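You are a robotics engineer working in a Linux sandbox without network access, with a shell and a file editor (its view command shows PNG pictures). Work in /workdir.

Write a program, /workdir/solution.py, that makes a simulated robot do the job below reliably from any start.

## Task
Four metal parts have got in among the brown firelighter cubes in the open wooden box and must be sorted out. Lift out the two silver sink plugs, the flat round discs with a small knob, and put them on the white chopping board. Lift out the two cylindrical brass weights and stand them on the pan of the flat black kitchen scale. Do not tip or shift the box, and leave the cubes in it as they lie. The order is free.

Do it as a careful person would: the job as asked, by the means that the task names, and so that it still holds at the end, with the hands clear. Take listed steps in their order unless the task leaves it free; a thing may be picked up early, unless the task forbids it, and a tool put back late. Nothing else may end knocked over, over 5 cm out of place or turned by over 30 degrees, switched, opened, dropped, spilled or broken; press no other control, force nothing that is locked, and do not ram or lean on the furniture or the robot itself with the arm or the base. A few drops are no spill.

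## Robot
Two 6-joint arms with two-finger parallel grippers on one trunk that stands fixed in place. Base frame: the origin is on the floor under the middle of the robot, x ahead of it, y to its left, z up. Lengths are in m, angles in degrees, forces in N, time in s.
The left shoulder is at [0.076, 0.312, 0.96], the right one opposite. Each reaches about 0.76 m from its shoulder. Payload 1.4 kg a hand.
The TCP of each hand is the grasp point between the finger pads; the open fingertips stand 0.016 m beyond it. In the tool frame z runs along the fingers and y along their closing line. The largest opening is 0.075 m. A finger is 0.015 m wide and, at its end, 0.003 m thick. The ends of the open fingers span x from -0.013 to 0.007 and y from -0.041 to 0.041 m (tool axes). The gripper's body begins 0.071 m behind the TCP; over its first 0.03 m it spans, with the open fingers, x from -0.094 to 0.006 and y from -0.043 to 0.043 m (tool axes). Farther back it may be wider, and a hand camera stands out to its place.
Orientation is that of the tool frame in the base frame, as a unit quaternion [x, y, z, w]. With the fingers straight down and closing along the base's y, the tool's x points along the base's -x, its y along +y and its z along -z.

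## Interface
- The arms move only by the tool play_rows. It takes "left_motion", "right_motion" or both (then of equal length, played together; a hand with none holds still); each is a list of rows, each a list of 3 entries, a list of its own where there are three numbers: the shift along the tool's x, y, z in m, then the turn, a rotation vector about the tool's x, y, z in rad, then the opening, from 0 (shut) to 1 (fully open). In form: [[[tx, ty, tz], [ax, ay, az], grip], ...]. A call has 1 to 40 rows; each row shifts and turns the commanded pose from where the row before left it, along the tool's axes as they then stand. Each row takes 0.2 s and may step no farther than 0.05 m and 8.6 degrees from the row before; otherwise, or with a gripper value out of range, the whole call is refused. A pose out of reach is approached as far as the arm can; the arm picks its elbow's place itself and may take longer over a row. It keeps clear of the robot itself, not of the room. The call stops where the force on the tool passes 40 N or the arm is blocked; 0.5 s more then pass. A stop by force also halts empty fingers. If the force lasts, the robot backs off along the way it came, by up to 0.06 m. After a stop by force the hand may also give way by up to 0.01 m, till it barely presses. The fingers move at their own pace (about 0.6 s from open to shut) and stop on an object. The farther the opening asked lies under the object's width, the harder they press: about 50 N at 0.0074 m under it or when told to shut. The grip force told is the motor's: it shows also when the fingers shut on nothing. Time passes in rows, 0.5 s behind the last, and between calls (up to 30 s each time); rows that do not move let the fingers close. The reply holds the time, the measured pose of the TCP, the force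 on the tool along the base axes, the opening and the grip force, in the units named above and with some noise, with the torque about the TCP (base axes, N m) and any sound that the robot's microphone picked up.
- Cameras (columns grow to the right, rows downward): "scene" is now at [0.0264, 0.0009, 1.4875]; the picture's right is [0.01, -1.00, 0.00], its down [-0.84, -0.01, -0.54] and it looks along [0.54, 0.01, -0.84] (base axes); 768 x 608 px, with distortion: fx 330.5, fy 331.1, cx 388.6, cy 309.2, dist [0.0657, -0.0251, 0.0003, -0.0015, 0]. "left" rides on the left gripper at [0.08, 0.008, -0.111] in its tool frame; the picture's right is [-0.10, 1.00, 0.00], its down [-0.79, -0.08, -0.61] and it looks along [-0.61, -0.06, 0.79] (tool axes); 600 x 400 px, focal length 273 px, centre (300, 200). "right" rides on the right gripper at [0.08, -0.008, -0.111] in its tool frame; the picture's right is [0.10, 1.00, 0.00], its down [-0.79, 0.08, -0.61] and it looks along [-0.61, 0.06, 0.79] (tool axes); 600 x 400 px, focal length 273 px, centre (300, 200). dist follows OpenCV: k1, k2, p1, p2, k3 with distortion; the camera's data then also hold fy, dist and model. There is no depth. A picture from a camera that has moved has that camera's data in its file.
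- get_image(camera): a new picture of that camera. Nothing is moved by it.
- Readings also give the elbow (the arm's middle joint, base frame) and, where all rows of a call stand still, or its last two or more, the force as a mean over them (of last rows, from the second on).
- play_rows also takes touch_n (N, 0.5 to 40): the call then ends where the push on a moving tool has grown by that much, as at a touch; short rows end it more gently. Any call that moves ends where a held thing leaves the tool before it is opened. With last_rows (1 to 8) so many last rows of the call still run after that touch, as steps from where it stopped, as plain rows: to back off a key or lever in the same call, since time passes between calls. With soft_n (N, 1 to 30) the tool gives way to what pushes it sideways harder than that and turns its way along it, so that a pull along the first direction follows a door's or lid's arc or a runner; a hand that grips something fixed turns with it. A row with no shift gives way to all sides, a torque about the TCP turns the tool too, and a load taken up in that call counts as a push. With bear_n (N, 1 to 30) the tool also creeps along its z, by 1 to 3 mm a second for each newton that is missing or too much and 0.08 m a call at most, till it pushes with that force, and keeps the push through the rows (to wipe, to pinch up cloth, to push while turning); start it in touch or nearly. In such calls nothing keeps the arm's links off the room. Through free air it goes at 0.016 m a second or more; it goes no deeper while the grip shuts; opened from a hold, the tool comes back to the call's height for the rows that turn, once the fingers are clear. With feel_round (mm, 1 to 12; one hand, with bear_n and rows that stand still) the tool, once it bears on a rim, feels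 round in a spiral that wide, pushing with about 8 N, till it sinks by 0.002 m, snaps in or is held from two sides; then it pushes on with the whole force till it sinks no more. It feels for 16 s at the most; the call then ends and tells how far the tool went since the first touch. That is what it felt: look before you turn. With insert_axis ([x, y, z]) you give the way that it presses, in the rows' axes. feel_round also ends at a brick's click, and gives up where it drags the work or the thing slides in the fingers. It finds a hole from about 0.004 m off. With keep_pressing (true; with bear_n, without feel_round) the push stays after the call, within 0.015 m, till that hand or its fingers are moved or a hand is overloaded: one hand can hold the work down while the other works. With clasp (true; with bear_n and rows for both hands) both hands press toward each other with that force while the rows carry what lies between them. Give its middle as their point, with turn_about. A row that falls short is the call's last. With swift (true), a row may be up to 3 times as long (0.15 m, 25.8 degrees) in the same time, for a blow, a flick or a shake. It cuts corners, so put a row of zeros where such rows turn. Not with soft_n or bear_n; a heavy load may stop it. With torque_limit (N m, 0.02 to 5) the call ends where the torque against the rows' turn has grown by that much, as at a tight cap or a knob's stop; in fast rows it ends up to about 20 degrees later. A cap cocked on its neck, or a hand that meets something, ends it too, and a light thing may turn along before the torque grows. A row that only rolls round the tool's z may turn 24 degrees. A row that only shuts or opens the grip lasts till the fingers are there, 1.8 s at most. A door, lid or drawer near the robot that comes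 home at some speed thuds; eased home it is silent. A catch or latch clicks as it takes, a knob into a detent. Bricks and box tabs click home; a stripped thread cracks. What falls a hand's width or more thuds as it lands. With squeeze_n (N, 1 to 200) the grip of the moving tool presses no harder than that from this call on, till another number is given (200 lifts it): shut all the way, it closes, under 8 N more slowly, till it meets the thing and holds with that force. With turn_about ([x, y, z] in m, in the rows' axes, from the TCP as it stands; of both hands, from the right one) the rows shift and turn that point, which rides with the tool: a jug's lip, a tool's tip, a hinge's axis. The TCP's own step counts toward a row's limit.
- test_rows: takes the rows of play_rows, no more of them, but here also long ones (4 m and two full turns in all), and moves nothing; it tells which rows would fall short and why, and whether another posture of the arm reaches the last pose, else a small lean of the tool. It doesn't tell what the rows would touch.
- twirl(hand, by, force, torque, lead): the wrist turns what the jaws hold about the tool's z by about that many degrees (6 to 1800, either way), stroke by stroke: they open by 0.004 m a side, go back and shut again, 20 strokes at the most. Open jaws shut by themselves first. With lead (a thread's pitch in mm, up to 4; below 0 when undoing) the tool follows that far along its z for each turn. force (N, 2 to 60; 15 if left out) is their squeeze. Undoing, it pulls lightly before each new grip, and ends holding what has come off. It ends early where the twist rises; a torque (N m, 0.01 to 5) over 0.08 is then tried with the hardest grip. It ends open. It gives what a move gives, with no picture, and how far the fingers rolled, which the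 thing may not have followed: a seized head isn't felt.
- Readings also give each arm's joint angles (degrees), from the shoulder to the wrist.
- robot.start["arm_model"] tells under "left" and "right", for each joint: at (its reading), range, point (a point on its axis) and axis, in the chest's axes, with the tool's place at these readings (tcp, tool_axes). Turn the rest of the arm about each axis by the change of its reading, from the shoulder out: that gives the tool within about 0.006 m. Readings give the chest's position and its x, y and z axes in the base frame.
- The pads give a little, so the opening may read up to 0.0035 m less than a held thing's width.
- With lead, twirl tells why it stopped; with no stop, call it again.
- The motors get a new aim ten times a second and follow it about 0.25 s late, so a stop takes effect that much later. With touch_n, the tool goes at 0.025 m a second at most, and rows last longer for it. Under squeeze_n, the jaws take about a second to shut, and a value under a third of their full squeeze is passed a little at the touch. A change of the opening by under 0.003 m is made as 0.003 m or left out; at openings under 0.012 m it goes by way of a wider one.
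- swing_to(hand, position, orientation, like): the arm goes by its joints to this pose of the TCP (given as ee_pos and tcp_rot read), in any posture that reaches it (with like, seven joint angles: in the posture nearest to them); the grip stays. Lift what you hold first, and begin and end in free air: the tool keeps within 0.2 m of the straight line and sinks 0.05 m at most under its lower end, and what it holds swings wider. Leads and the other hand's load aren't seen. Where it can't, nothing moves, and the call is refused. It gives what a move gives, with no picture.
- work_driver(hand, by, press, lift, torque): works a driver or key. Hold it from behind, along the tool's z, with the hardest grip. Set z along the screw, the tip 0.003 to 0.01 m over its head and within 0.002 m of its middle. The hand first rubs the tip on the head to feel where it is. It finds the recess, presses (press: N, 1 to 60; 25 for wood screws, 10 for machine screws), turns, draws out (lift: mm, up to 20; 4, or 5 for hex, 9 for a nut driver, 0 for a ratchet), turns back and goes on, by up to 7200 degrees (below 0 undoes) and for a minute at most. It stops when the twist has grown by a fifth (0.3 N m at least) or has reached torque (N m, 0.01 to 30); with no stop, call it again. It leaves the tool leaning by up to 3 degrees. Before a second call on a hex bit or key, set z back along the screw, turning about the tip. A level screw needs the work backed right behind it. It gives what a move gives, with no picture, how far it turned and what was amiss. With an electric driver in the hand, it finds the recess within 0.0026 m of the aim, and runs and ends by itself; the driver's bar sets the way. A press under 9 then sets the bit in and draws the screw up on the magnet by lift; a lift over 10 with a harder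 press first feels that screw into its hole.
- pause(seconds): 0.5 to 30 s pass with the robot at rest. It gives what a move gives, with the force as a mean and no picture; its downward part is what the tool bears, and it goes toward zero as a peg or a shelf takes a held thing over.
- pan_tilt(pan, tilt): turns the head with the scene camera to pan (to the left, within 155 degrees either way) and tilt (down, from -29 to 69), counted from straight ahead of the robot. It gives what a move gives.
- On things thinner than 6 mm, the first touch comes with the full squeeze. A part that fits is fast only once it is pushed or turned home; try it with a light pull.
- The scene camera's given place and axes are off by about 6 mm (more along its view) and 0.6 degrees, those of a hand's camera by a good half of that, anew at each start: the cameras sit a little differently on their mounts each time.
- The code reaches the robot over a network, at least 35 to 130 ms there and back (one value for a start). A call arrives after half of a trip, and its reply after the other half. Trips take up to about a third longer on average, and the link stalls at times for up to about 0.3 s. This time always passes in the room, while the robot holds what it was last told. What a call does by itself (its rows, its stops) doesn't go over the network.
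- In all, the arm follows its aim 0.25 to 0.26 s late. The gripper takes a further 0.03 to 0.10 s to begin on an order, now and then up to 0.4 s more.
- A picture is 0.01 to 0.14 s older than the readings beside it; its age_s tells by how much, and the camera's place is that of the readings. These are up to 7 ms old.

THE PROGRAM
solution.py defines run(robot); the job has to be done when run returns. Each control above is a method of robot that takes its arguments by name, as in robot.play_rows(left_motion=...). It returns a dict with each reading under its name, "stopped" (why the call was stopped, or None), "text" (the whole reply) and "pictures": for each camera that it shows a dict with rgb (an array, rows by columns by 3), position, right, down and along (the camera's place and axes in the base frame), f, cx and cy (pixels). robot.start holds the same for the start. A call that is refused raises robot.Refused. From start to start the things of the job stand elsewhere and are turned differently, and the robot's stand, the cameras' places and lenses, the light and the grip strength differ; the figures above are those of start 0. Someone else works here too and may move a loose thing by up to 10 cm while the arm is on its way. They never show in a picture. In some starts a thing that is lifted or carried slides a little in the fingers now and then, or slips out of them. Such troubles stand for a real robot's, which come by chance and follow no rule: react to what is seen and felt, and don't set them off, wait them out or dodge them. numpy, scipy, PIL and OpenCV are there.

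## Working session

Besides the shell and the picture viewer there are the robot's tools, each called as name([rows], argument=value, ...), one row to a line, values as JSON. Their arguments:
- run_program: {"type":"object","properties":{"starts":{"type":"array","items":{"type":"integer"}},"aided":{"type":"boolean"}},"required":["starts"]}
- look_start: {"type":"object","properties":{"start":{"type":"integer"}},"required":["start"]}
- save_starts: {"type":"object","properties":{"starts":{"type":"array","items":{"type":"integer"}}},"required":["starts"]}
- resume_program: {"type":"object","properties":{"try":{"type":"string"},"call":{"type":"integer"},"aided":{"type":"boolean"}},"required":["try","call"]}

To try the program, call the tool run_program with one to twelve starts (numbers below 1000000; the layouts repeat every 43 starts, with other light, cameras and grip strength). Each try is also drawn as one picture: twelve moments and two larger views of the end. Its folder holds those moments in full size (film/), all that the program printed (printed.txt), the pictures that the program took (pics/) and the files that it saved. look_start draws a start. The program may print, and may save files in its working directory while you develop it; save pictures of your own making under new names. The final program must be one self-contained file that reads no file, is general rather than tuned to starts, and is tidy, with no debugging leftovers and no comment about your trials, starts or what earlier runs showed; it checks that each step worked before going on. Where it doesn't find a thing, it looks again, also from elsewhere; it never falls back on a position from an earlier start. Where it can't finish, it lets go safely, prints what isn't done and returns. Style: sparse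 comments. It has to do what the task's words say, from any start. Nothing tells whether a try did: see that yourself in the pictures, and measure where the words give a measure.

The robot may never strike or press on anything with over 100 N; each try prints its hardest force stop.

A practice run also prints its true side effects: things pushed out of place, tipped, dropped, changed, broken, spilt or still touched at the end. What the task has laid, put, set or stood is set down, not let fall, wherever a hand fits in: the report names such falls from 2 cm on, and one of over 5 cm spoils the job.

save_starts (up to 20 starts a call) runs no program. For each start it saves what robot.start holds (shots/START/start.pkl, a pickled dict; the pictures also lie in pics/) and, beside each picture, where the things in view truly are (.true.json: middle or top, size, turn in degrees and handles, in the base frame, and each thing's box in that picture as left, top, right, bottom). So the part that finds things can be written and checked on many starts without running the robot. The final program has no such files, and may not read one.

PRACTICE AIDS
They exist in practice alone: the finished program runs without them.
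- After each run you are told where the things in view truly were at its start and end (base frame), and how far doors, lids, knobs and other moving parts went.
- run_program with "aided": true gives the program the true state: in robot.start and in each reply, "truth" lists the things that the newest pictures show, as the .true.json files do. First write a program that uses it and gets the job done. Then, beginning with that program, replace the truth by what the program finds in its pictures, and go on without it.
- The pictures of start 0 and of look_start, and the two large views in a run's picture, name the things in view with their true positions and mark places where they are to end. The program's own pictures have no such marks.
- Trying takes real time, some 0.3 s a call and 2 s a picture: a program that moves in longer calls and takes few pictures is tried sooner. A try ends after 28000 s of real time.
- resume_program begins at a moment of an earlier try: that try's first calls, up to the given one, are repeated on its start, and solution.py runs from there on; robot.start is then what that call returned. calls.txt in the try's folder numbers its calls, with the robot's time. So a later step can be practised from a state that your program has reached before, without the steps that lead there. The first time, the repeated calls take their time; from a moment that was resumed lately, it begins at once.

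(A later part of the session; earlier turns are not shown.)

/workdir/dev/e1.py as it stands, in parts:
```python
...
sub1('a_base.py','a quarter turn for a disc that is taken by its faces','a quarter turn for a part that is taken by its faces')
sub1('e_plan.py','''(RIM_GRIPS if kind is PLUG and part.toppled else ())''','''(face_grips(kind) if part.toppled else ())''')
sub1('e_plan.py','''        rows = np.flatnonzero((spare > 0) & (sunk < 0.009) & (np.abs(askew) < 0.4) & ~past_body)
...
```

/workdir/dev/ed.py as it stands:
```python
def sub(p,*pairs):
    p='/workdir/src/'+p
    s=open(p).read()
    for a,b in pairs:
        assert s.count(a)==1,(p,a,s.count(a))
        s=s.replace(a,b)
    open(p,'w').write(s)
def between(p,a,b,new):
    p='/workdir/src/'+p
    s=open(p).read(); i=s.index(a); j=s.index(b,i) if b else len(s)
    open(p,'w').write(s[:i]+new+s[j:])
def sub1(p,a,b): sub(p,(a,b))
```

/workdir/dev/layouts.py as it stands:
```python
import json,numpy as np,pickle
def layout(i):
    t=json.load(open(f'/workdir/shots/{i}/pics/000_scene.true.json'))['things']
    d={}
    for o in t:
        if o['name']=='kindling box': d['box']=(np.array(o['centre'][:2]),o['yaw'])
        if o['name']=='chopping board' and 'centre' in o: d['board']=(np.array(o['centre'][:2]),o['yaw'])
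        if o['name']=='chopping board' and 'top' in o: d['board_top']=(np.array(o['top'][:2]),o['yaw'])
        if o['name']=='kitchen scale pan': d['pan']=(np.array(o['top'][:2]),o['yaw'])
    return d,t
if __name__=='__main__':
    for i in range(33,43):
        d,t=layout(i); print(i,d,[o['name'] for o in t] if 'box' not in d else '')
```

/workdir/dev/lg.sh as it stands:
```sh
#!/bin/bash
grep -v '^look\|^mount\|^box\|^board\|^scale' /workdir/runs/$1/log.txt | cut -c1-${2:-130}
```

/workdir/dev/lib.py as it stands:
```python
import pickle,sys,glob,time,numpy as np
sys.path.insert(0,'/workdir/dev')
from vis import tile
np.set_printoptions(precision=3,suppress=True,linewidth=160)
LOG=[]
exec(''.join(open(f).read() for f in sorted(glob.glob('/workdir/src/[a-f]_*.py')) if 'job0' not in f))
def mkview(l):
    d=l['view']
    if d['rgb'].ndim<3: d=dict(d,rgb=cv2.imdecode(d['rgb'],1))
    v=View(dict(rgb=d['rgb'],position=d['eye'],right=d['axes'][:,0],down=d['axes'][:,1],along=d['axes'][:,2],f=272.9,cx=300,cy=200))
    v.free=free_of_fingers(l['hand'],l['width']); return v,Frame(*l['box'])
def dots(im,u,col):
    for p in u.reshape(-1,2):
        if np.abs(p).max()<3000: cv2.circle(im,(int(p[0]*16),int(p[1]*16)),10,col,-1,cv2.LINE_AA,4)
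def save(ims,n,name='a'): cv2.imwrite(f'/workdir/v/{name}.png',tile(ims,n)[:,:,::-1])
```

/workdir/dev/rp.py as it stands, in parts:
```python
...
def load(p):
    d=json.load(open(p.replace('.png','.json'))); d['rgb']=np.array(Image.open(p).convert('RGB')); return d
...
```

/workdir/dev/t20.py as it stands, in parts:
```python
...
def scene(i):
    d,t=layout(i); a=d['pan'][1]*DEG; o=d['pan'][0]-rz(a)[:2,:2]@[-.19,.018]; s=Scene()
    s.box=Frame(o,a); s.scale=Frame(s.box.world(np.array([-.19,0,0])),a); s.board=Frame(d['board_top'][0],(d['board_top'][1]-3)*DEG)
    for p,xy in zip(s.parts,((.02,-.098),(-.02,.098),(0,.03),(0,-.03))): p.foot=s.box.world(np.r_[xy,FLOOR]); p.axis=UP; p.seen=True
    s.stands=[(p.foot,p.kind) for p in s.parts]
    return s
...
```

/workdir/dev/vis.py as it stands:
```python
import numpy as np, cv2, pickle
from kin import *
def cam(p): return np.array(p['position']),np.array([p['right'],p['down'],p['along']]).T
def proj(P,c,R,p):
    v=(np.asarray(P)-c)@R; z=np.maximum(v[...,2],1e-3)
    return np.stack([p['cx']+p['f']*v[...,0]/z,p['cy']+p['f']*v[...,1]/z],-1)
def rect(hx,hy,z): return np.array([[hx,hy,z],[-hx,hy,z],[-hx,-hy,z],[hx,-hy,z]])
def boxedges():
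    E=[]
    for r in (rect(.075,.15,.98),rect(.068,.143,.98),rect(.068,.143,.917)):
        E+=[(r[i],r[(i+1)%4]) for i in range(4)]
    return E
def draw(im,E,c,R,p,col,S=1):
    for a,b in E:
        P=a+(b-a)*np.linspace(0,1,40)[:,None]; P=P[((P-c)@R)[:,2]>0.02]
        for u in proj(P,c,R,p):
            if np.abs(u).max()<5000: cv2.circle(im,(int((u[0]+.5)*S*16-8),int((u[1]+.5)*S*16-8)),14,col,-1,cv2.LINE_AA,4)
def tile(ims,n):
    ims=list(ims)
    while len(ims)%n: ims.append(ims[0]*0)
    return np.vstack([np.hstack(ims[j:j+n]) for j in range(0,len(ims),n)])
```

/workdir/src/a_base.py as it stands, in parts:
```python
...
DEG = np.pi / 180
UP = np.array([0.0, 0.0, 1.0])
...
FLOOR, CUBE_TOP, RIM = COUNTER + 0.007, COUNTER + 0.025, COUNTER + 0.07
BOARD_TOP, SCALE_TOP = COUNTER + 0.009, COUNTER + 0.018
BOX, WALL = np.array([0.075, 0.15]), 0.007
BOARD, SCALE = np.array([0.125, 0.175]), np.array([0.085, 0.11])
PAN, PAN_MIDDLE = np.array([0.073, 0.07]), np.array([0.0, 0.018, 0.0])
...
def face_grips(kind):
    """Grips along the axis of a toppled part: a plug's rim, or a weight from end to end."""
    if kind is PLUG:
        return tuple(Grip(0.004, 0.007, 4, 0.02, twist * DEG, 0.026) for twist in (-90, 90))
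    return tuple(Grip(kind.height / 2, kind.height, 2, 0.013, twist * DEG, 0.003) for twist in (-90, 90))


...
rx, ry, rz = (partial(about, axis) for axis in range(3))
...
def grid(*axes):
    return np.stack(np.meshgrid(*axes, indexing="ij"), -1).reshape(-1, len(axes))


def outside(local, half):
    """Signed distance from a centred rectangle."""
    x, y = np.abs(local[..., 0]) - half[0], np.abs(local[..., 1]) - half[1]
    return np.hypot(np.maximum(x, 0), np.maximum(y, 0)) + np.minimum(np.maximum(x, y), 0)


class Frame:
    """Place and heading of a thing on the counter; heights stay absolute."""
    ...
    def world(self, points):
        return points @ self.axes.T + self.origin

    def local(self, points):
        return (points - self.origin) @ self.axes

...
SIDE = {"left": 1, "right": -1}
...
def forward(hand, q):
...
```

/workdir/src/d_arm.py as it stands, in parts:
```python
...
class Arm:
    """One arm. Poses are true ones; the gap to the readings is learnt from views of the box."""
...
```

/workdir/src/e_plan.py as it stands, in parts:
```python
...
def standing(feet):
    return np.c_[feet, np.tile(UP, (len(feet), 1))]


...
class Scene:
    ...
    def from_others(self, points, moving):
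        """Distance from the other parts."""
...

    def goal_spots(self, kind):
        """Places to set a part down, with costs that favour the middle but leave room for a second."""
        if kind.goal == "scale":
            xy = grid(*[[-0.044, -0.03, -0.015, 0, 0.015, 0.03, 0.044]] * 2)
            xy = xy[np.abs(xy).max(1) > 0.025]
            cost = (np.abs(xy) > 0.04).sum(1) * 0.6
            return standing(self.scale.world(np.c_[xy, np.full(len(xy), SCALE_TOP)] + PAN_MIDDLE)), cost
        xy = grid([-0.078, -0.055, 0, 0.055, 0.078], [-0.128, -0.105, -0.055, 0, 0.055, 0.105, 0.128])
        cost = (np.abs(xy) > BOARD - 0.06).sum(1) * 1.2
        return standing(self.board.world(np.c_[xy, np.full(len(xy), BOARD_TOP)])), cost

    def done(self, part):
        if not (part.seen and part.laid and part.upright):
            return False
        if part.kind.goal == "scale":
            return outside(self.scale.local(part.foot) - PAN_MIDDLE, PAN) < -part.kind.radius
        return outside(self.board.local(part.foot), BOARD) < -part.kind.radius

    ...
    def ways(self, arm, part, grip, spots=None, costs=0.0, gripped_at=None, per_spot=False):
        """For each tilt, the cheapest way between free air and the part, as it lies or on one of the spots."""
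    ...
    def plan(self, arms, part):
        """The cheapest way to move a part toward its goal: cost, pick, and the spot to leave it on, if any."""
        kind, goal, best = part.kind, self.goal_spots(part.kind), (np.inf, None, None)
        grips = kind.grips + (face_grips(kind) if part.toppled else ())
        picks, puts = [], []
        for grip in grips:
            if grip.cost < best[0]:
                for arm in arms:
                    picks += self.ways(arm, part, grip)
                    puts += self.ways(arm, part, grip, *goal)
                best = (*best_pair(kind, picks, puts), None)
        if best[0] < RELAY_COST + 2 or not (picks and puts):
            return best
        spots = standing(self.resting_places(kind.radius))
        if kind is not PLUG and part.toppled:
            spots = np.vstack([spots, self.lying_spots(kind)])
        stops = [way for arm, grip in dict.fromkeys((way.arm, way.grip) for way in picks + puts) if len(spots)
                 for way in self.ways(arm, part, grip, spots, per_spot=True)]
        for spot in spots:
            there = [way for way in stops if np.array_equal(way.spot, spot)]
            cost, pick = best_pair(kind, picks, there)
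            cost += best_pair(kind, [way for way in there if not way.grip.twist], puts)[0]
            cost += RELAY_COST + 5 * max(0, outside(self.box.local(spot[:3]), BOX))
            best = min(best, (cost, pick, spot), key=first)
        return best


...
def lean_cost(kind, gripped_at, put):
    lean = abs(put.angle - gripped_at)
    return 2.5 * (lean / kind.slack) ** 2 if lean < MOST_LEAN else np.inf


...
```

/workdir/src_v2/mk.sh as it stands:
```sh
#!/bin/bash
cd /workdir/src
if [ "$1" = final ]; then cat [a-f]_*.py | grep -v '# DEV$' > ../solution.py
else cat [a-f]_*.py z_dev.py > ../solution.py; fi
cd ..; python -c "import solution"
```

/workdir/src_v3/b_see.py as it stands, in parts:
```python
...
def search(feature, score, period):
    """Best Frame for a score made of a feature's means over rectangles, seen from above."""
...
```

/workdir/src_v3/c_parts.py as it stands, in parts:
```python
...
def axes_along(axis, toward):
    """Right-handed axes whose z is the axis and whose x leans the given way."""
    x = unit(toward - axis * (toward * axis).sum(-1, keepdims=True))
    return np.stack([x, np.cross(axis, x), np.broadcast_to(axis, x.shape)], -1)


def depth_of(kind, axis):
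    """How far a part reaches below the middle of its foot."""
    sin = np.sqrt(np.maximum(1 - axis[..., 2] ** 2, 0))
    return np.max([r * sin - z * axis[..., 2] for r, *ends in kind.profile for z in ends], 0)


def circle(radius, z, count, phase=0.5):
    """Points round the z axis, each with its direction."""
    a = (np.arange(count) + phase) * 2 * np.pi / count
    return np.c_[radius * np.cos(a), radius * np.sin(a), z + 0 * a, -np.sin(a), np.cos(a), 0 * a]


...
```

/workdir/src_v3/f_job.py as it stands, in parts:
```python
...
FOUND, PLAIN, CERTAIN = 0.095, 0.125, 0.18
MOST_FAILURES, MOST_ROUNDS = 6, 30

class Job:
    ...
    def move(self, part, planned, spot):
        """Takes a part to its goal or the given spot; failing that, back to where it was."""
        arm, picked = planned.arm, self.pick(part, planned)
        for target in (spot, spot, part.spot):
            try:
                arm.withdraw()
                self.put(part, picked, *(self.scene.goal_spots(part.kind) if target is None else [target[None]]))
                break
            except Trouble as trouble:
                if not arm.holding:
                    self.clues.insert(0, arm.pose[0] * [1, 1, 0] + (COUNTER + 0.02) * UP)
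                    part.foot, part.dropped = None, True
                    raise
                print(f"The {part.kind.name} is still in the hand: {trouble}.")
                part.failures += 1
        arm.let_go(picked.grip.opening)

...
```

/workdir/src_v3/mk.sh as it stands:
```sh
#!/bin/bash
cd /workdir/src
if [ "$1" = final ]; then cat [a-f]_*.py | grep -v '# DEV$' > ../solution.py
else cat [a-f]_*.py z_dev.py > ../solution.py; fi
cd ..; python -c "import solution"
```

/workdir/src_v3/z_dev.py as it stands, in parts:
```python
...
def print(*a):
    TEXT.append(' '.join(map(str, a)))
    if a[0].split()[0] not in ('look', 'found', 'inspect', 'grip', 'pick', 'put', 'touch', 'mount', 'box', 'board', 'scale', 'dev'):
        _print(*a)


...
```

```bash
cd /workdir/dev; cat > t84.py <<'E'
from t20 import *
import lib
mode,seed,N=sys.argv[1],int(sys.argv[2]),int(sys.argv[3])
if len(sys.argv)>4: lib.SWERVES=np.arange(-96,97,8)*DEG
rng=np.random.default_rng(seed)
for n in range(N):
    i=rng.choice([k for k in range(43) if k not in (12,19,34)]); s=scene(i)
    k=rng.integers(2)+(0 if mode[0]=='p' else 2); p=s.parts[k]; kind=p.kind
    for q in s.parts:
        if q is not p: q.seen=0
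    tilt={'w':90,'pu':0,'wu':0,'po':139,'pt':18}[mode]
    ax=(rz(rng.uniform(0,6.283))@ry(tilt*DEG))[:,2]
    start=s.box.local(p.foot)[:2]; d=rz(rng.uniform(0,6.283))[:2,0]; dist=abs(rng.normal(0,0.06))
    def foot_at(xy): return s.box.world(np.r_[xy,FLOOR])-ax*[1,1,0]*kind.height/2+depth_of(kind,ax)*UP
    pts=np.vstack([circle(r,z,24)[:,:3] for r,*zs in kind.profile for z in zs])@axes_along(ax,np.array([.6,.8,.01])).T
    def gap(xy): return -outside(s.box.local(foot_at(xy)+pts),BOX-WALL).max()
    xy=start*0.7
    for t in np.arange(0,dist,0.001):
        if gap(xy+d*0.001)<0.001: break
        xy=xy+d*0.001
    p.foot,p.axis,p.dropped=foot_at(xy),ax,True
    t=time.time()
    grips=kind.grips+(face_grips(kind) if p.toppled else ())
    picks=[w for g in grips for a in arms for w in s.ways(a,p,g)]
    line=f'{mode} {i} box {s.box.origin[:2].round(2)} {kind.name[:5]} at {(p.middle-s.box.origin)[:2].round(3)} gap {gap(xy)*1000:.0f} yaw {np.arctan2(ax[1],ax[0])/DEG:.0f} picks {len(picks)}'
    if picks:
        w=min(picks,key=lambda w:w.cost); line+=f' best {w.cost:.1f} tw {w.grip.twist/DEG:.0f}'
        if 1:
            c,w,spot=s.plan(arms,p); line+=f' plan {c:.0f} {"relay" if spot is not None else ""}'
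    print(line,round(time.time()-t),flush=True)
E
export OMP_NUM_THREADS=1 OPENBLAS_NUM_THREADS=1; (timeout 560 python3 t84.py w 1 60 > /tmp/w1.txt &  timeout 560 sh -c 'python3 t84.py wu 1 30; python3 t84.py pu 1 30; python3 t84.py po 1 30' > /tmp/w2.txt; wait); cat /tmp/w1.txt /tmp/w2.txt | awk '{print}' | grep -c .; grep -c . /tmp/w1.txt; grep -h 'picks 0\|plan inf' /tmp/w1.txt /tmp/w2.txt; cut -d' ' -f1 /tmp/w2.txt | uniq -c; grep -o 'plan [0-9]*' /tmp/w1.txt | cut -d' ' -f2 | sort -n | tr '\n' ' '
```

```text
115
25
po 20 box [0.49 0.18] plug at [-0.019 -0.11 ] gap 1 yaw -18 picks 0 0
po 27 box [0.39 0.13] plug at [ 0.013 -0.036] gap 34 yaw 10 picks 0 0
po 31 box [0.49 0.14] plug at [0.046 0.075] gap 1 yaw -11 picks 0 0
po 26 box [0.53 0.03] plug at [0.016 0.108] gap 2 yaw 3 picks 0 0
po 36 box [0.41 0.13] plug at [-0.016 -0.11 ] gap 1 yaw -13 picks 0 0
po 5 box [0.49 0.15] plug at [0.005 0.118] gap 2 yaw 114 picks 0 0
po 24 box [0.49 0.16] plug at [-0.009  0.005] gap 27 yaw 2 picks 0 0
     30 wu
     30 pu
     30 po
13 14 17 18 19 20 21 21 21 21 21 22 22 24 25 25 26 26 27 28 31 32 33 36 36 
```

```bash
cd /workdir/dev; export OMP_NUM_THREADS=1 OPENBLAS_NUM_THREADS=1; grep '^po' /tmp/w2.txt; timeout 500 python3 t84.py po 1 30 wide > /tmp/w3.txt; echo; cat /tmp/w3.txt | cut -d' ' -f2,12-
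```

```text
po 20 box [0.49 0.18] plug at [-0.019 -0.11 ] gap 1 yaw -18 picks 0 0
po 9 box [ 0.54 -0.07] plug at [-0.03  0.1 ] gap 14 yaw 152 picks 3 best 12.2 tw -90 plan 30 relay 6
po 27 box [0.39 0.13] plug at [ 0.013 -0.036] gap 34 yaw 10 picks 0 0
po 35 box [0.49 0.07] plug at [-0.002  0.035] gap 31 yaw -76 picks 30 best 1.1 tw -90 plan 10  9
po 42 box [ 0.54 -0.07] plug at [-0.019  0.053] gap 25 yaw 145 picks 31 best 3.9 tw -90 plan 22 relay 6
po 0 box [0.49 0.17] plug at [ 0.032 -0.07 ] gap 2 yaw 101 picks 41 best 1.2 tw 0 plan 11  10
po 31 box [0.49 0.14] plug at [ 0.032 -0.064] gap 1 yaw -99 picks 51 best 1.0 tw 0 plan 12  16
po 31 box [0.49 0.14] plug at [0.046 0.075] gap 1 yaw -11 picks 0 0
po 17 box [0.49 0.14] plug at [ 0.034 -0.051] gap 1 yaw -80 picks 38 best 1.7 tw 0 plan 12  7
po 18 box [0.54 0.02] plug at [-0.003  0.066] gap 39 yaw -170 picks 79 best 0.4 tw 0 plan 12  8
po 20 box [0.49 0.18] plug at [ 0.018 -0.066] gap 22 yaw -53 picks 12 best 5.4 tw 0 plan 22  7
po 14 box [0.43 0.08] plug at [ 0.017 -0.068] gap 19 yaw -177 picks 97 best 0.4 tw 0 plan 11  11
po 2 box [0.49 0.2 ] plug at [-0.006  0.087] gap 23 yaw -65 picks 12 best 4.7 tw -90 plan 14  8
po 37 box [0.41 0.13] plug at [-0.032  0.022] gap 1 yaw -71 picks 30 best 1.7 tw -90 plan 11  10
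po 8 box [0.49 0.15] plug at [-0.032 -0.023] gap 1 yaw -50 picks 9 best 3.0 tw -90 plan 12  8
po 26 box [0.53 0.03] plug at [0.016 0.108] gap 2 yaw 3 picks 0 0
po 17 box [0.49 0.14] plug at [ 0.011 -0.083] gap 23 yaw 101 picks 43 best 0.7 tw 0 plan 10  8
po 36 box [0.41 0.13] plug at [-0.016 -0.11 ] gap 1 yaw -13 picks 0 0
po 14 box [0.43 0.08] plug at [ 0.028 -0.06 ] gap 7 yaw 152 picks 99 best 1.2 tw 0 plan 11  11
po 21 box [0.48 0.13] plug at [ 0.011 -0.062] gap 34 yaw -29 picks 1 best 15.6 tw -90 plan 24  11
po 2 box [0.49 0.2 ] plug at [0.003 0.029] gap 32 yaw 88 picks 17 best 2.0 tw 90 plan 11  8
po 37 box [0.41 0.13] plug at [-0.004 -0.034] gap 31 yaw 23 picks 6 best 7.3 tw 90 plan 16  9
po 5 box [0.49 0.15] plug at [0.005 0.118] gap 2 yaw 114 picks 0 0
po 24 box [0.49 0.16] plug at [-0.009  0.005] gap 27 yaw 2 picks 0 0
po 26 box [0.53 0.03] plug at [0.032 0.026] gap 2 yaw -132 picks 78 best 1.4 tw -90 plan 10  8
po 22 box [0.64 0.11] plug at [-0.038 -0.05 ] gap 27 yaw 155 picks 49 best 0.2 tw 0 plan 11  9
po 3 box [0.49 0.17] plug at [ 0.031 -0.064] gap 2 yaw 123 picks 67 best 1.4 tw 0 plan 10  9
po 32 box [0.41 0.08] plug at [ 0.016 -0.11 ] gap 2 yaw 88 picks 45 best 1.4 tw 90 plan 10  12
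po 38 box [0.47 0.08] plug at [-0.013  0.071] gap 21 yaw -85 picks 41 best 1.2 tw -90 plan 10  9
po 5 box [0.49 0.15] plug at [0.012 0.112] gap 1 yaw 152 picks 32 best 5.3 tw -90 plan 14  8

20 1 yaw -18 picks 0 0
9 ] gap 14 yaw 152 picks 3 best 12.2 tw -90 plan 30 relay 6
27 34 yaw 10 picks 1 best 15.9 tw 90 plan 25  12
35 31 yaw -76 picks 39 best 1.1 tw -90 plan 10  10
42 gap 25 yaw 145 picks 33 best 3.9 tw -90 plan 22 relay 7
0 gap 2 yaw 101 picks 41 best 1.2 tw 0 plan 11  10
31 1 yaw -99 picks 56 best 1.0 tw 0 plan 12  17
31 yaw -11 picks 0 0
17 1 yaw -80 picks 42 best 1.7 tw 0 plan 12  7
18 39 yaw -170 picks 83 best 0.4 tw 0 plan 12  8
20 22 yaw -53 picks 12 best 5.4 tw 0 plan 22  8
14 19 yaw -177 picks 99 best 0.4 tw 0 plan 11  12
2 gap 23 yaw -65 picks 19 best 3.5 tw -90 plan 12  9
37 1 yaw -71 picks 30 best 1.7 tw -90 plan 11  12
8 yaw -50 picks 9 best 3.0 tw -90 plan 12  8
26 yaw 3 picks 0 0
17 23 yaw 101 picks 43 best 0.7 tw 0 plan 10  8
36 1 yaw -13 picks 2 best 8.2 tw 90 plan 17  14
14 gap 7 yaw 152 picks 99 best 1.2 tw 0 plan 11  13
21 34 yaw -29 picks 2 best 14.3 tw 0 plan 24  12
2 32 yaw 88 picks 26 best 2.0 tw 90 plan 11  10
37 yaw 23 picks 10 best 7.3 tw 90 plan 16  10
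5 yaw 114 picks 0 0
24 27 yaw 2 picks 0 0
26 yaw -132 picks 78 best 1.4 tw -90 plan 10  8
22 27 yaw 155 picks 49 best 0.2 tw 0 plan 11  9
3 2 yaw 123 picks 67 best 1.4 tw 0 plan 10  9
32 gap 2 yaw 88 picks 54 best 1.4 tw 90 plan 10  12
38 21 yaw -85 picks 50 best 1.2 tw -90 plan 10  9
5 yaw 152 picks 32 best 5.3 tw -90 plan 14  8
```

```bash
cd /workdir; cat dev/exp5.py dev/mk5.sh dev/lg5.sh; ls runs | sed 's/_start.*//' | uniq -c | tail -22 | tr '\n' ' '; grep -h "left the tool" runs/0[3-4]*/printed.txt | sed 's/.*The \(.*\) has to.*stopped in \(row [0-9]*\).*/\1 \2/' | sort | uniq -c
```

```text
# ---- development only: the hand lets each part fall once, to practise the recovery
_pick, _rows, _run5, TRUTH = Job.pick, Arm.run_rows, _run, [None]
DROP = dict(rng=None, done=[], at=None)


def slim(v):
    return dict(rgb=cv2.imencode('.jpg', v.rgb.astype(np.uint8), [1, 97])[1], eye=v.eye, axes=v.axes, f=v.f, centre=v.centre, truth=TRUTH[0])


def pick5(self, part, planned):
    way = _pick(self, part, planned)
    if DROP['rng'] is None:
        DROP['rng'] = np.random.default_rng(int(abs(self.scene.box.origin[1]) * 1e6))
    DROP['at'] = None
    if not any(p is part for p in DROP['done']):
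        DROP['done'].append(part)
        DROP['at'] = int(DROP['rng'].choice([6, 7, 8, 9, 10] + [len(way.poses)] * 7))
    return way


def rows5(self, rows):
    if DROP['at'] is not None and self.holding:
        DROP['at'] -= 1
        if DROP['at'] < 0:
            DROP['at'] = None
            _rows(self, rows[:1 + int(DROP['rng'].integers(len(rows)))])
            width, self.load = self.width, None
            self.set_width(width + 0.012)
            self.robot.pause(seconds=1)
            self.set_width(0)
            self.command = self.q
            print('dev drop at', self.pose[0].round(3))
            raise Trouble('TEST DROP')
    _rows(self, rows)


class Spy:
    def __init__(self, robot):
        self.robot = robot

    def __getattr__(self, name):
        return getattr(self.robot, name)

    def get_image(self, camera):
        reply = self.robot.get_image(camera=camera)
        TRUTH[0] = [t for t in reply.get('truth') or [] if 'centre' in t and any(k in t['name'] for k in ('plug', 'weight', 'kindling'))]
        if camera == 'scene':
            print('dev truth', [(t['name'][:4], t['centre'], t['tilt']) for t in TRUTH[0] if t['tilt'] > 3])
        return reply


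def _run(robot):
    _run5(Spy(robot))


Job.pick, Arm.run_rows = pick5, rows5
MOST_ROUNDS, MOST_FAILURES = 40, 7
_print = lambda *a: None
cd /workdir; src/mk.sh; cat dev/exp5.py >> solution.py; python -c "import solution"
#!/bin/bash
grep "^pick\|^The\|^Not\|^dev truth \[(\|^dev drop\|^Look\|^Stop\|fallen\|Error" /workdir/runs/$1/log.txt | sed 's/has to be tried again//; s/  */ /g' | uniq | cut -c1-${2:-100}
      4 025       6 026      10 027       1 028       8 029       1 032       8 033       8 034       4 035       2 036       1 037       1 038       1 039       1 040       1 041       1 042       1 043       1 044      10 045       1 046      12 047      10 048       1 Looking round was cut short: the right arm stopped: stopped in row 1 (right hand): the held thing left the tool; the commanded pose is now the measured one.
      1 large weight row 12
      1 plug row 10
      4 plug row 2
      2 plug row 5
      1 plug row 6
      4 small weight row 2
      1 small weight row 3
      1 small weight row 6
```

```bash
cd /workdir/dev; cat > e2.py <<'E'
from ed import *
between('e_plan.py','    def goal_spots(self, kind):','    def done(self, part):','''    def goal_spots(self, part):
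        """Places to set a part down; the costs favour the middle, and a way there that leads over no other part."""
        if part.kind.goal == "scale":
            xy = grid(*[[-0.044, -0.03, -0.015, 0, 0.015, 0.03, 0.044]] * 2)
            xy = xy[np.abs(xy).max(1) > 0.025]
            feet = self.scale.world(np.c_[xy, np.full(len(xy), SCALE_TOP)] + PAN_MIDDLE)
            cost = (np.abs(xy) > 0.04).sum(1) * 0.6
        else:
            xy = grid([-0.078, -0.055, 0, 0.055, 0.078], [-0.128, -0.105, -0.055, 0, 0.055, 0.105, 0.128])
            feet = self.board.world(np.c_[xy, np.full(len(xy), BOARD_TOP)])
            cost = (np.abs(xy) > BOARD - 0.06).sum(1) * 1.2
        route = feet + np.linspace(0, 1, 40)[:, None, None] * (part.foot - feet) * [1, 1, 0]
        gap = np.where(outside(self.box.local(route), BOX) > 0, self.from_others(route, part), 1).min(0)
        return standing(feet), cost + 1.5 * np.clip(1 - gap / part.kind.radius, 0, 1)

''')
sub1('e_plan.py','self.goal_spots(part.kind), (np.inf','self.goal_spots(part), (np.inf')
sub1('f_job.py','self.scene.goal_spots(part.kind)','self.scene.goal_spots(part)')
E
python3 e2.py; cat > t85.py <<'E'
import sys,glob
OLD=sys.argv[1]=='old'
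from t20 import *
import lib
if OLD:
    exec(''.join(open(f).read() for f in sorted(glob.glob('/workdir/src_v3/[a-f]_*.py'))),globals())
    def scene(i):
        d,t=layout(i); a=d['pan'][1]*DEG; o=d['pan'][0]-rz(a)[:2,:2]@[-.19,.018]; s=Scene()
        s.box=Frame(o,a); s.scale=Frame(s.box.world(np.array([-.19,0,0])),a); s.board=Frame(d['board_top'][0],(d['board_top'][1]-3)*DEG)
        for p,xy in zip(s.parts,((.02,-.098),(-.02,.098),(0,.03),(0,-.03))): p.foot=s.box.world(np.r_[xy,FLOOR]); p.axis=UP; p.seen=True
        return s
    arms=[Arm(Fake,h) for h in SIDE]
for i in range(43):
    s=scene(i); s.stands=[]; line=f'{i:2d}'
    for _ in range(7):
        plans=[(*s.plan(arms,p),p) for p in s.parts if not s.done(p)]
        if not plans: break
        c,w,spot,p=min(plans,key=first)
        if w is None: line+=' STUCK'; break
        if p.foot[2]==FLOOR: s.stands.append((p.foot,p.kind))
        goal=(s.goal_spots(p.kind if OLD else p) if spot is None else (spot[None],0.0))
        u=min(s.ways(w.arm,p,w.grip,*goal,w.angle),key=lambda u:u.cost+lean_cost(p.kind,w.angle,u))
        route=u.spot[:3]+np.linspace(0,1,40)[:,None]*(p.foot-u.spot[:3])*[1,1,0]
        over=np.where(outside(s.box.local(route),BOX)>0,s.from_others(route,p),1).min()<p.kind.radius*0.6
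        line+=f" {'pPHL'[s.parts.index(p)]}{w.arm.hand[0]}{c:.1f}{'r' if spot is not None else ''}{'*' if over else ''}"
        p.foot,p.laid=u.spot[:3],True
    print(line,flush=True)
E
export OMP_NUM_THREADS=1 OPENBLAS_NUM_THREADS=1; (timeout 2000 python3 t85.py old > /tmp/o.txt &  timeout 2000 python3 t85.py new > /tmp/n.txt; wait); paste -d'|' /tmp/o.txt /tmp/n.txt
```

```text
Still running in the background as job /tmp/bash_jobs.1000/6b3158832af2 (pid 30629).
```

```bash
paste -d'|' /tmp/o.txt /tmp/n.txt
```

```text
 0 Ll0.5 Hl0.7 Pl1.2 pl6.4r pr2.8*| 0 Ll0.5 Hl0.7 Pl1.1 pl4.9r pr1.6
 1 Hl0.2 Ll0.3 Pr0.3 pl3.0| 1 Hl0.2 Ll0.3 Pr0.3 pl3.0
 2 Ll0.5 Hl0.6 Pl1.0 pl5.6| 2 Ll0.5 Hl0.6 Pl1.0 pl5.9
 3 Ll0.5 Hl0.7 Pr2.9 pl4.4r pr0.4| 3 Ll0.5 Hl0.7 Pr1.6 pl4.4r pr0.4
 4 Ll0.6 Hl1.0 Pr1.3 pl4.8r pr1.3*| 4 Ll0.6 Hl1.0 Pr1.3 pl5.7r pr2.8*
 5 Ll0.5 Hl0.8 Pr1.8 pl4.7r pr0.4| 5 Ll0.5 Hl0.8 Pr1.4 pl4.7r pr0.4
 6 Pr1.8 Ll3.0 Hl5.1 pl5.9r pr1.8*| 6 Pr1.2 Ll3.0 Hl5.1 pl5.4r pr1.3
 7 Pr0.9 Hr1.3 pr2.0* Ll3.7| 7 Pr0.9 Hr1.3 pr2.9* Ll3.8
 8 Ll0.6 Hl0.8 Pr1.6 pl4.6r pr0.3*| 8 Ll0.6 Hl0.8 Pr1.4 pl4.6r pr0.3
 9 Pr0.5 pr2.4 Hr2.8 Lr5.8| 9 Pr0.5 pr2.4 Hr2.9 Lr5.8
10 Ll0.5 Pl0.7 Hl1.2 pl6.9*|10 Ll0.5 Pl0.7 Hl1.2 pl4.9r pr1.6
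11 Pr0.5 Hr1.0 pr1.7 Lr2.1|11 Pr0.5 Hr1.0 pr1.7 Lr2.0
12 Pr11.4 STUCK|12 Pr11.4 STUCK
13 Ll0.5 Hl0.6 Pl0.7 pl3.7r pr0.1*|13 Ll0.5 Hl0.6 Pl0.7 pl3.9r pr0.3
14 Ll0.4 Hl0.7 Pr0.9 pr2.7|14 Ll0.4 Hl0.7 Pr0.9 pr1.8
15 Ll0.6 Pr1.3 Hl1.5 pl4.8r pr1.4|15 Ll0.6 Pr1.3 Hl1.5 pl4.8r pr1.3
16 Hl0.3 Ll0.3 Pr0.4 pl1.6|16 Hl0.3 Ll0.3 Pr0.4 pl1.6
17 Ll0.6 Hl0.8 Pr1.7 pl5.3r pr2.0|17 Ll0.6 Hl0.8 Pr1.4 pl4.8r pr1.5
18 Pr0.7 Hl6.1 pl7.4r pr0.8* Lr7.4|18 Pr0.7 Hl6.1 Lr7.4 pl7.7r pr1.1
19 Pr10.8 Hr12.6 STUCK|19 Pr10.8 Hr12.6 STUCK
20 Ll0.5 Hl0.6 Pl3.0 pl4.2r pr0.3*|20 Ll0.5 Hl0.6 Pr2.1 pl4.6r pr1.1
21 Ll0.5 Hl0.7 Pl1.1 pl4.6r pr1.2*|21 Ll0.5 Hl0.7 Pl1.1 pl4.7r pr1.3
22 Pl4.4r Pr0.2 Hl7.9r Hr4.0 Ll13.7r Lr9.1 pl14.3r|22 Pl4.4r Pr0.2 Hl7.9r Hr4.0 pl14.3r pr0.2 Ll14.8r
23 Pl1.2 Ll1.2 Hl1.8 pl18.0r pr13.9*|23 Pl1.1 Ll1.3 Hl1.8 pl19.0r pr15.4*
24 Ll0.5 Hl0.8 Pl0.8 pl6.0r pr2.7|24 Ll0.5 Hl0.8 Pl0.8 pl4.7r pr1.4
25 Pl0.8 Hl4.6r Hr0.8 Ll6.1r Lr2.0 pl9.3|25 Pl0.8 Hl4.6r Hr0.8 Ll7.6r Lr2.0 pl9.3
26 Pr0.9 Hl5.7 pl6.6r pr0.9 Lr7.3|
27 Hl0.2 Ll0.3 Pr1.1 pr4.3*|
28 Pl0.6 Ll1.4 Hl1.8 pl5.4*|
29 Pl0.5 Ll0.7 Hl1.3 pl3.6*|
30 Ll0.6 Hl0.8 Pr1.4 pl4.7r pr1.4*|
31 Ll0.6 Pl0.7 Hl0.8 pl4.7r pr1.4|
32 Pr0.3 Ll0.3 Hl0.5 pr1.5|
```

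```bash
paste -d'|' /tmp/o.txt /tmp/n.txt | tail -17; ps aux | grep t85 | head -3; grep -n "slip\|left the tool" /workdir/runs/048_start228/calls.txt | head; sed -n 355,384p /workdir/runs/048_start228/calls.txt | tr '\n' ';'
```

```text
26 Pr0.9 Hl5.7 pl6.6r pr0.9 Lr7.3|26 Pr0.9 Hl5.7 pl6.6r pr0.9 Lr7.3
27 Hl0.2 Ll0.3 Pr1.1 pr4.3*|27 Hl0.2 Ll0.3 Pr1.1 pr4.1
28 Pl0.6 Ll1.4 Hl1.8 pl5.4*|28 Pl0.6 Ll1.4 Hl1.9 pl6.9*
29 Pl0.5 Ll0.7 Hl1.3 pl3.6*|29 Pl0.5 Ll0.7 Hl1.3 pl5.1*
30 Ll0.6 Hl0.8 Pr1.4 pl4.7r pr1.4*|30 Ll0.6 Hl0.8 Pr1.4 pl4.8
31 Ll0.6 Pl0.7 Hl0.8 pl4.7r pr1.4|31 Ll0.6 Pl0.7 Hl0.8 pl4.7r pr1.4
32 Pr0.3 Ll0.3 Hl0.5 pr1.5|32 Pr0.3 Ll0.3 Hl0.5 pr1.2
33 Ll0.7 Hl1.1 Pr1.2 pl4.7r pr1.2*|33 Ll0.7 Hl1.1 Pr1.2 pl4.8r pr1.4
34 Pl3.5 Hl14.0r Hr7.6 STUCK|34 Pl2.0 Hl14.0r Hr7.6 STUCK
35 Pr0.8 Ll0.9 Hl2.0 pl4.9r pr1.1|35 Pr0.8 Ll0.9 Hl2.1 pl4.9r pr1.1
36 Hl0.2 Ll0.3 Pr1.5 pl4.5r pr0.5|36 Hl0.2 Ll0.3 Pr1.5 pl4.5r pr0.5
37 Ll0.2 Hl0.3 Pr0.9 pl4.3r pr0.4|37 Ll0.2 Hl0.3 Pr0.9 pl4.3r pr0.4
38 Ll0.6 Pr0.7 Hl1.0 pl4.5r pr0.7|38 Ll0.6 Pr0.7 Hl1.0 pl4.5r pr0.7
39 Ll0.4 Hl0.5 Pl4.0r Pr0.4 pl4.2r pr0.6|
40 Pr0.3 Ll0.4 Hl0.7 pr2.7|
41 Ll0.5 Hl0.7 Pr2.8 pl4.8r pr0.6|
42 Pr0.5 pr1.4* Hr3.6 Lr5.8|
agent    30636  0.0  0.0   7696  3248 ?        S    23:04   0:00 timeout 2000 python3 t85.py new
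agent    31179  0.0  0.0   4320  2680 ?        S    23:34   0:00 grep t85
355 508.2 s get_image;356 510.2 s play_rows;357 513.6 s play_rows;358 513.7 s get_image;359 533.9 s play_rows;360 534.8 s play_rows;361 538.6 s play_rows;362 538.7 s get_image;363 540.3 s play_rows;364 542.5 s play_rows;365 543.2 s play_rows;366 544.0 s play_rows;367 544.0 s get_image;368 544.8 s play_rows;369 545.8 s play_rows;370 546.5 s play_rows;371 547.5 s play_rows;372 548.4 s play_rows;373 549.4 s play_rows;374 550.3 s play_rows;375 551.3 s play_rows;376 552.0 s play_rows;377 552.8 s play_rows;378 553.5 s play_rows;379 554.3 s play_rows;380 555.2 s play_rows;381 556.0 s play_rows;382 556.7 s play_rows;383 557.5 s play_rows;384 558.2 s play_rows;
```

```bash
cd /workdir; pkill -f t85.py; sed -i 's/^MOST_FAILURES, MOST_ROUNDS = 6, 30/MOST_FAILURES, MOST_ROUNDS = 8, 36/' src/f_job.py; src/mk.sh; cat dev/exp7.py >> solution.py; python -c "import solution"
```

```text
(no output)
```

resume_program(try="048_start228", call=392, aided=true)

```text
start 228: the program ran to its end; ended at 873 s after 204 calls; force stops 0; side effects: none; picture: runs/049_start228/film.png
truly, at the start (base frame, m): plug middle [0.47, 0.294, 0.93], turned 90.0 degrees; chopping board top [0.61, -0.178, 0.919], turned 110.0 degrees; plug middle [0.51, 0.098, 0.93], turned 90.0 degrees; two hundred gram weight middle [0.49, 0.166, 0.94], turned 90.0 degrees; kitchen scale pan top [0.68, 0.178, 0.928], turned -180.0 degrees; hundred gram weight middle [0.49, 0.226, 0.935], turned 90.0 degrees; chopping board middle [0.61, -0.178, 0.914], turned 107.0 degrees; firelighter cube middle [0.535, 0.296, 0.926], turned 90.0 degrees; firelighter cube middle [0.445, 0.166, 0.926], turned 90.0 degrees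; kindling box middle [0.49, 0.196, 0.945], turned -180.0 degrees; island chest top drawer middle [0.61, -0.116, 0.785], slid to 0.0 (shut 0.0, open 0.44); firelighter cube middle [0.535, 0.226, 0.926], turned 90.0 degrees; island chest second drawer middle [0.61, -0.116, 0.655], slid to 0.0 (shut 0.0, open 0.44); kitchen scale tare button middle [0.625, 0.282, 0.929], slid to -0.0 (shut 0.0, open 0.002)
truly, at the end (base frame, m): plug middle [0.526, -0.258, 0.932], turned 6.0 degrees; chopping board top [0.61, -0.178, 0.919], turned 110.0 degrees; plug middle [0.492, -0.153, 0.932], turned 62.0 degrees; two hundred gram weight middle [0.652, 0.208, 0.951], turned 91.0 degrees; kitchen scale pan top [0.68, 0.178, 0.928], turned -180.0 degrees; hundred gram weight middle [0.654, 0.147, 0.946], turned -58.0 degrees; firelighter cube middle [0.532, 0.3, 0.926], turned 89.0 degrees; firelighter cube middle [0.439, 0.172, 0.926], turned 89.0 degrees; kindling box middle [0.485, 0.201, 0.945], turned 179.0 degrees; firelighter cube middle [0.531, 0.23, 0.926], turned 89.0 degrees; kitchen scale tare button middle [0.625, 0.282, 0.929], slid to -0.0 (shut 0.0, open 0.002)
truly, parts that move: island chest top drawer slides from 0 (shut) to 440 (open) mm: 0 at the start, 0 to 0 on the way, 0 at the end; island chest second drawer slides from 0 (shut) to 440 (open) mm: 0 at the start, 0 to 0 on the way, 0 at the end; kitchen scale tare button slides from 0 (shut) to 2 (open) mm: -0 at the start, -0 to -0 on the way, -0 at the end; island chest third drawer slides from 0 (shut) to 440 (open) mm: 0 at the start, 0 to 0 on the way, 0 at the end
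The box has moved.
The small weight is still in the hand: something has been moved.
```

```bash
cd /workdir; dev/lg.sh 049_start228 170 | grep -v "^dev park\|^dev truth\|^dev changes" | tail -40; ls runs/049_start228/pics | grep png | sed 's/.png//' | tr '\n' ' '; cat > dev/t86.py <<'E'
import pickle,sys,re
import numpy as np
run=sys.argv[1]
L=pickle.load(open(f'/workdir/runs/{run}/log.pkl','rb')); Rp=pickle.load(open(f'/workdir/runs/{run}/replies.pkl','rb'))
sys.path.insert(0,'/workdir/dev')
from lib import forward
a,b=int(sys.argv[2]),int(sys.argv[3])
txt={n:t for n,h,t in Rp}
for i,(hand,q,cmd,got,miss,hold) in enumerate(L['steps']):
    if a<=i<b:
        t=txt.get(i,''); f=re.search(hand+r'_wrist_force: (\[.*?\])',t)
        print(i,hand[0],(forward(hand,q)[0]*1000).round(),'miss',(miss*1000).round(1),'cmd-got',((forward(hand,cmd)[0]-forward(hand,got)[0])*1000).round(),'H' if hold else '',f and f.group(1))
E
python3 dev/t86.py 049_start228 0 45
```

```text
found plug 1 0.19 [  34.2 -456.9  919. ]
found plug 1 0.2 [  -3.2 -349.9  919. ]
found large weight 1 0.14 [160.4  11.1 928. ]
found small weight 3 0.11 [-40.1  49.7 917. ]
found fallen 0.24 [-35.2  39.5 928.8] [-0.46  0.89  0.01]
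dev parts [('plug', 0.19, ([0.521, -0.264, 0.932], [0.0, 0.0, 1.0])), ('plug', 0.2, ([0.485, -0.157, 0.932], [0.0, 0.0, 1.0])), ('large', 0.14, ([0.653, 0.202, 0.95], [0.
found small weight 3 0.1 [-45.7  57.3 917. ]
found fallen 0.21 [-35.5  38.1 928.8] [-0.47  0.89 -0.  ]
pick small weight left (0.018, 90) 90 11 [-0.5 -1.4 -0.1]
grip [-0.1 -0.1 -0.2] 0.0372 [ 0.1 -0.1  0.1]
put left 101 11 [ 0.598 -0.123  0.931  0.574  0.819  0.   ]
touch [ 4.3 -2.6 -0. ] 15.4
found small weight 3 0.12 [ 126.6 -308.9  919. ]
found fallen 0.22 [ 119.6 -319.6  930.9] [ 0.26  0.97 -0.  ]
dev parts [('plug', 0.19, ([0.521, -0.264, 0.932], [0.0, 0.0, 1.0])), ('plug', 0.2, ([0.485, -0.157, 0.932], [0.0, 0.0, 1.0])), ('large', 0.14, ([0.653, 0.202, 0.95], [0.
found small weight 3 0.1 [ 120.6 -309.7  919. ]
found fallen 0.26 [ 121.7 -320.1  930.9] [ 0.25  0.97 -0.  ]
pick small weight left (0.037, 0) 58 12 [ 2.  -0.5  0. ]
grip [ 2.1 -2.   2.7] 0.0148 [ 0.8 -1.3  0. ]
put left 56 10 [0.652 0.144 0.928 0.    0.    1.   ]
The box has moved.
The small weight is still in the hand: something has been moved.
put left 56 10 [0.652 0.144 0.928 0.    0.    1.   ]
touch [ 3.1 -0.2  1.7] 14.7
found small weight 1 0.1 [169.9 -52.  928. ]
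found small weight 3 0.16 [170.9 -50.9 928. ]
dev parts [('plug', 0.19, ([0.521, -0.264, 0.932], [0.0, 0.0, 1.0])), ('plug', 0.2, ([0.485, -0.157, 0.932], [0.0, 0.0, 1.0])), ('large', 0.14, ([0.653, 0.202, 0.95], [0.
439_scene 442_left 444_left 448_right 450_right 452_scene 453_scene 456_right 459_right 463_left 466_left 468_left 470_left 471_scene 474_left 476_left 478_left 484_left 514_scene 542_scene 545_right 547_right 549_right 550_scene 554_left 556_left 559_left 564_left 601_scene 604_scene 630_scene 633_left 636_left 638_left 639_scene 0 l [ 443.  250. 1030.] miss [-0.2  0.3  8.1] cmd-got [ 1. -0. -3.]  [-1.7, 0.8, -1.7]
1 l [ 443.  250. 1030.] miss [0.1 1.1 5.8] cmd-got [ 1. -1. -5.]  [-4.3, 0.9, -1.4]
2 l [ 443.  251. 1029.] miss [-0.7  0.   2.5] cmd-got [ 2. -1. -5.]  [-0.8, 0.6, 1.3]
3 l [ 443.  251. 1017.] miss [-1.4 -0.3  0.6] cmd-got [ 2. -1. -5.]  [-5.2, 0.4, -1.2]
4 l [ 444.  251. 1005.] miss [0.2 0.1 0.3] cmd-got [ 2. -1. -5.]  [-4.6, 0.8, -1.5]
5 l [444. 251. 993.] miss [ 0.5 -0.6  0.9] cmd-got [ 1. -0. -6.]  [3.1, 0.7, 3.1]
6 l [444. 251. 982.] miss [ 0.7 -0.9 -0.8] cmd-got [ 0.  1. -5.]  [-8.7, 1.3, -2.3]
7 l [444. 251. 970.] miss [-1.4  0.1  0.9] cmd-got [ 2.  0. -6.]  [-8.5, 1.0, -3.0]
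8 l [444. 250. 960.] miss [-0.5  0.1 -0.8] cmd-got [ 2.  0. -5.]  [-1.1, 0.5, 0.1]
9 l [444. 250. 952.] miss [-0.2  0.1 -2.9] cmd-got [ 1.  0. -2.]  [3.3, 0.0, 1.4]
10 l [444. 250. 946.] miss [ 0.5  0.6 -0.9] cmd-got [ 1. -1. -2.]  [3.3, 0.5, 0.3]
11 l [444. 250. 942.] miss [ 0.7 -0.1 -0.2] cmd-got [ 0. -0. -3.]  [1.7, 0.7, 1.2]
12 l [444. 250. 939.] miss [-0.6  0.1 -3.5] cmd-got [ 1. -0.  1.]  [8.7, 0.1, 2.5]
13 l [444. 250. 939.] miss [-0.9  0.1 -3.6] cmd-got [ 2. -0.  3.]  [2.5, -0.2, -0.4]
14 l [444. 250. 939.] miss [-0.6 -0.1 -2.6] cmd-got [ 2. -0.  4.]  [3.6, 0.1, -1.6]
15 l [444. 250. 939.] miss [-0.6  0.1 -2.1] cmd-got [ 2. -0.  5.]  [2.2, -0.4, -0.8]
16 l [444. 250. 939.] miss [-0.1 -0.1 -0.2] cmd-got [ 2. -0.  5.]  [-0.7, -0.1, -1.7]
17 l [444. 250. 942.] miss [-0.8  0.1 -2.6] cmd-got [ 3. -0.  7.] H [-0.4, 0.6, -2.5]
18 l [444. 250. 946.] miss [ 1.2 -0.4 -0.1] cmd-got [1. 0. 6.] H [-0.8, 0.6, -1.2]
19 l [444. 250. 952.] miss [ 0.8 -0.3 -0.1] cmd-got [1. 0. 6.] H [3.8, -0.3, -1.5]
20 l [444. 250. 960.] miss [ 1.3 -0.3  5. ] cmd-got [-0.  0.  1.] H [-4.8, 0.8, -3.5]
21 l [444. 251. 970.] miss [ 0.3  0.8 -1.1] cmd-got [-0. -0.  4.] H [9.3, -1.3, 1.1]
22 l [444. 251. 982.] miss [-1.1  0.6 -1.9] cmd-got [ 1. -1.  6.] H [7.9, -1.2, 1.6]
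23 l [444. 251. 993.] miss [-0.4 -0.7 -1.7] cmd-got [1. 0. 7.] H [-2.2, 0.5, -4.5]
24 l [ 444.  251. 1005.] miss [-1.3  0.1 -1.8] cmd-got [ 2. -0.  8.] H [3.0, -0.6, -0.6]
25 l [ 443.  251. 1017.] miss [-1.9  0.2 -0.9] cmd-got [ 3. -0.  8.] H [-0.2, 0.1, -3.9]
26 l [ 443.  251. 1029.] miss [-0.2 -0.2  1.1] cmd-got [2. 0. 7.] H [3.9, -1.0, -0.2]
27 l [ 443.  251. 1029.] miss [-0.4 -0.6  4.2] cmd-got [2. 1. 3.] H [-5.4, -0.2, -5.5]
28 l [ 577.  -90. 1026.] miss [-7.9  3.9 10.3] cmd-got [ 8. -4.  8.] H [-5.1, 6.3, -4.6]
29 l [ 577.  -90. 1026.] miss [-3.1  0.3  6.8] cmd-got [ 8. -3.  5.] H [-11.7, 11.0, -6.0]
30 l [ 580.  -91. 1014.] miss [-0.1 -0.9  9.2] cmd-got [ 7. -2. -1.] H [0.6, 0.4, 1.5]
31 l [ 584.  -92. 1002.] miss [ 0.1 -0.7 -0.1] cmd-got [ 7. -1.  2.] H [-4.3, 3.7, -2.0]
32 l [587. -94. 990.] miss [-0.5 -1.2  0.1] cmd-got [ 7. -0.  2.] H [4.3, -4.5, 1.2]
33 l [591. -95. 978.] miss [-1.1 -0.   0.1] cmd-got [ 8. -1.  2.] H [-7.7, 6.8, -2.4]
34 l [594. -96. 966.] miss [ 0.4 -0.2 -0. ] cmd-got [ 7. -0.  2.] H [-7.7, 5.5, -1.9]
35 l [597. -97. 956.] miss [ 0.9 -1.   2.3] cmd-got [ 7.  0. -1.] H [-0.4, -1.1, 1.1]
36 l [600. -97. 948.] miss [-0.8 -0.7 -4.3] cmd-got [8. 1. 5.] H [3.0, -3.0, 1.3]
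37 l [602. -97. 943.] miss [-0.4 -1.   0.3] cmd-got [8. 2. 2.] H [-8.1, 6.1, -2.6]
38 l [603. -97. 939.] miss [ 0.1 -0.   4.2] cmd-got [ 7.  1. -2.] H [1.2, -1.5, 1.2]
39 l [604. -97. 936.] miss [0.7 0.7 0.7] cmd-got [ 7.  1. -1.] H [-6.8, 4.0, -1.1]
40 l [604. -97. 933.] miss [1.7 0.1 4.3] cmd-got [ 5.  1. -5.] H [1.5, -1.2, 0.5]
41 l [604. -97. 930.] miss [ 5.7 -2.9  6.3] cmd-got [ 0.  4. -9.] H [-3.4, 3.0, -0.6]
42 l [604. -97. 927.] miss [ 4.3 -2.6  9. ] cmd-got [ -2.   5. -15.] H [-5.2, 4.4, 0.4]
43 l [603. -97. 939.] miss [-1.7 -0.8 -0.5] cmd-got [2. 1. 1.]  [10.0, -8.8, 1.6]
44 l [602. -97. 943.] miss [-0.9 -0.4 -4.2] cmd-got [2. 1. 4.]  [-2.3, 2.4, -1.7]
```

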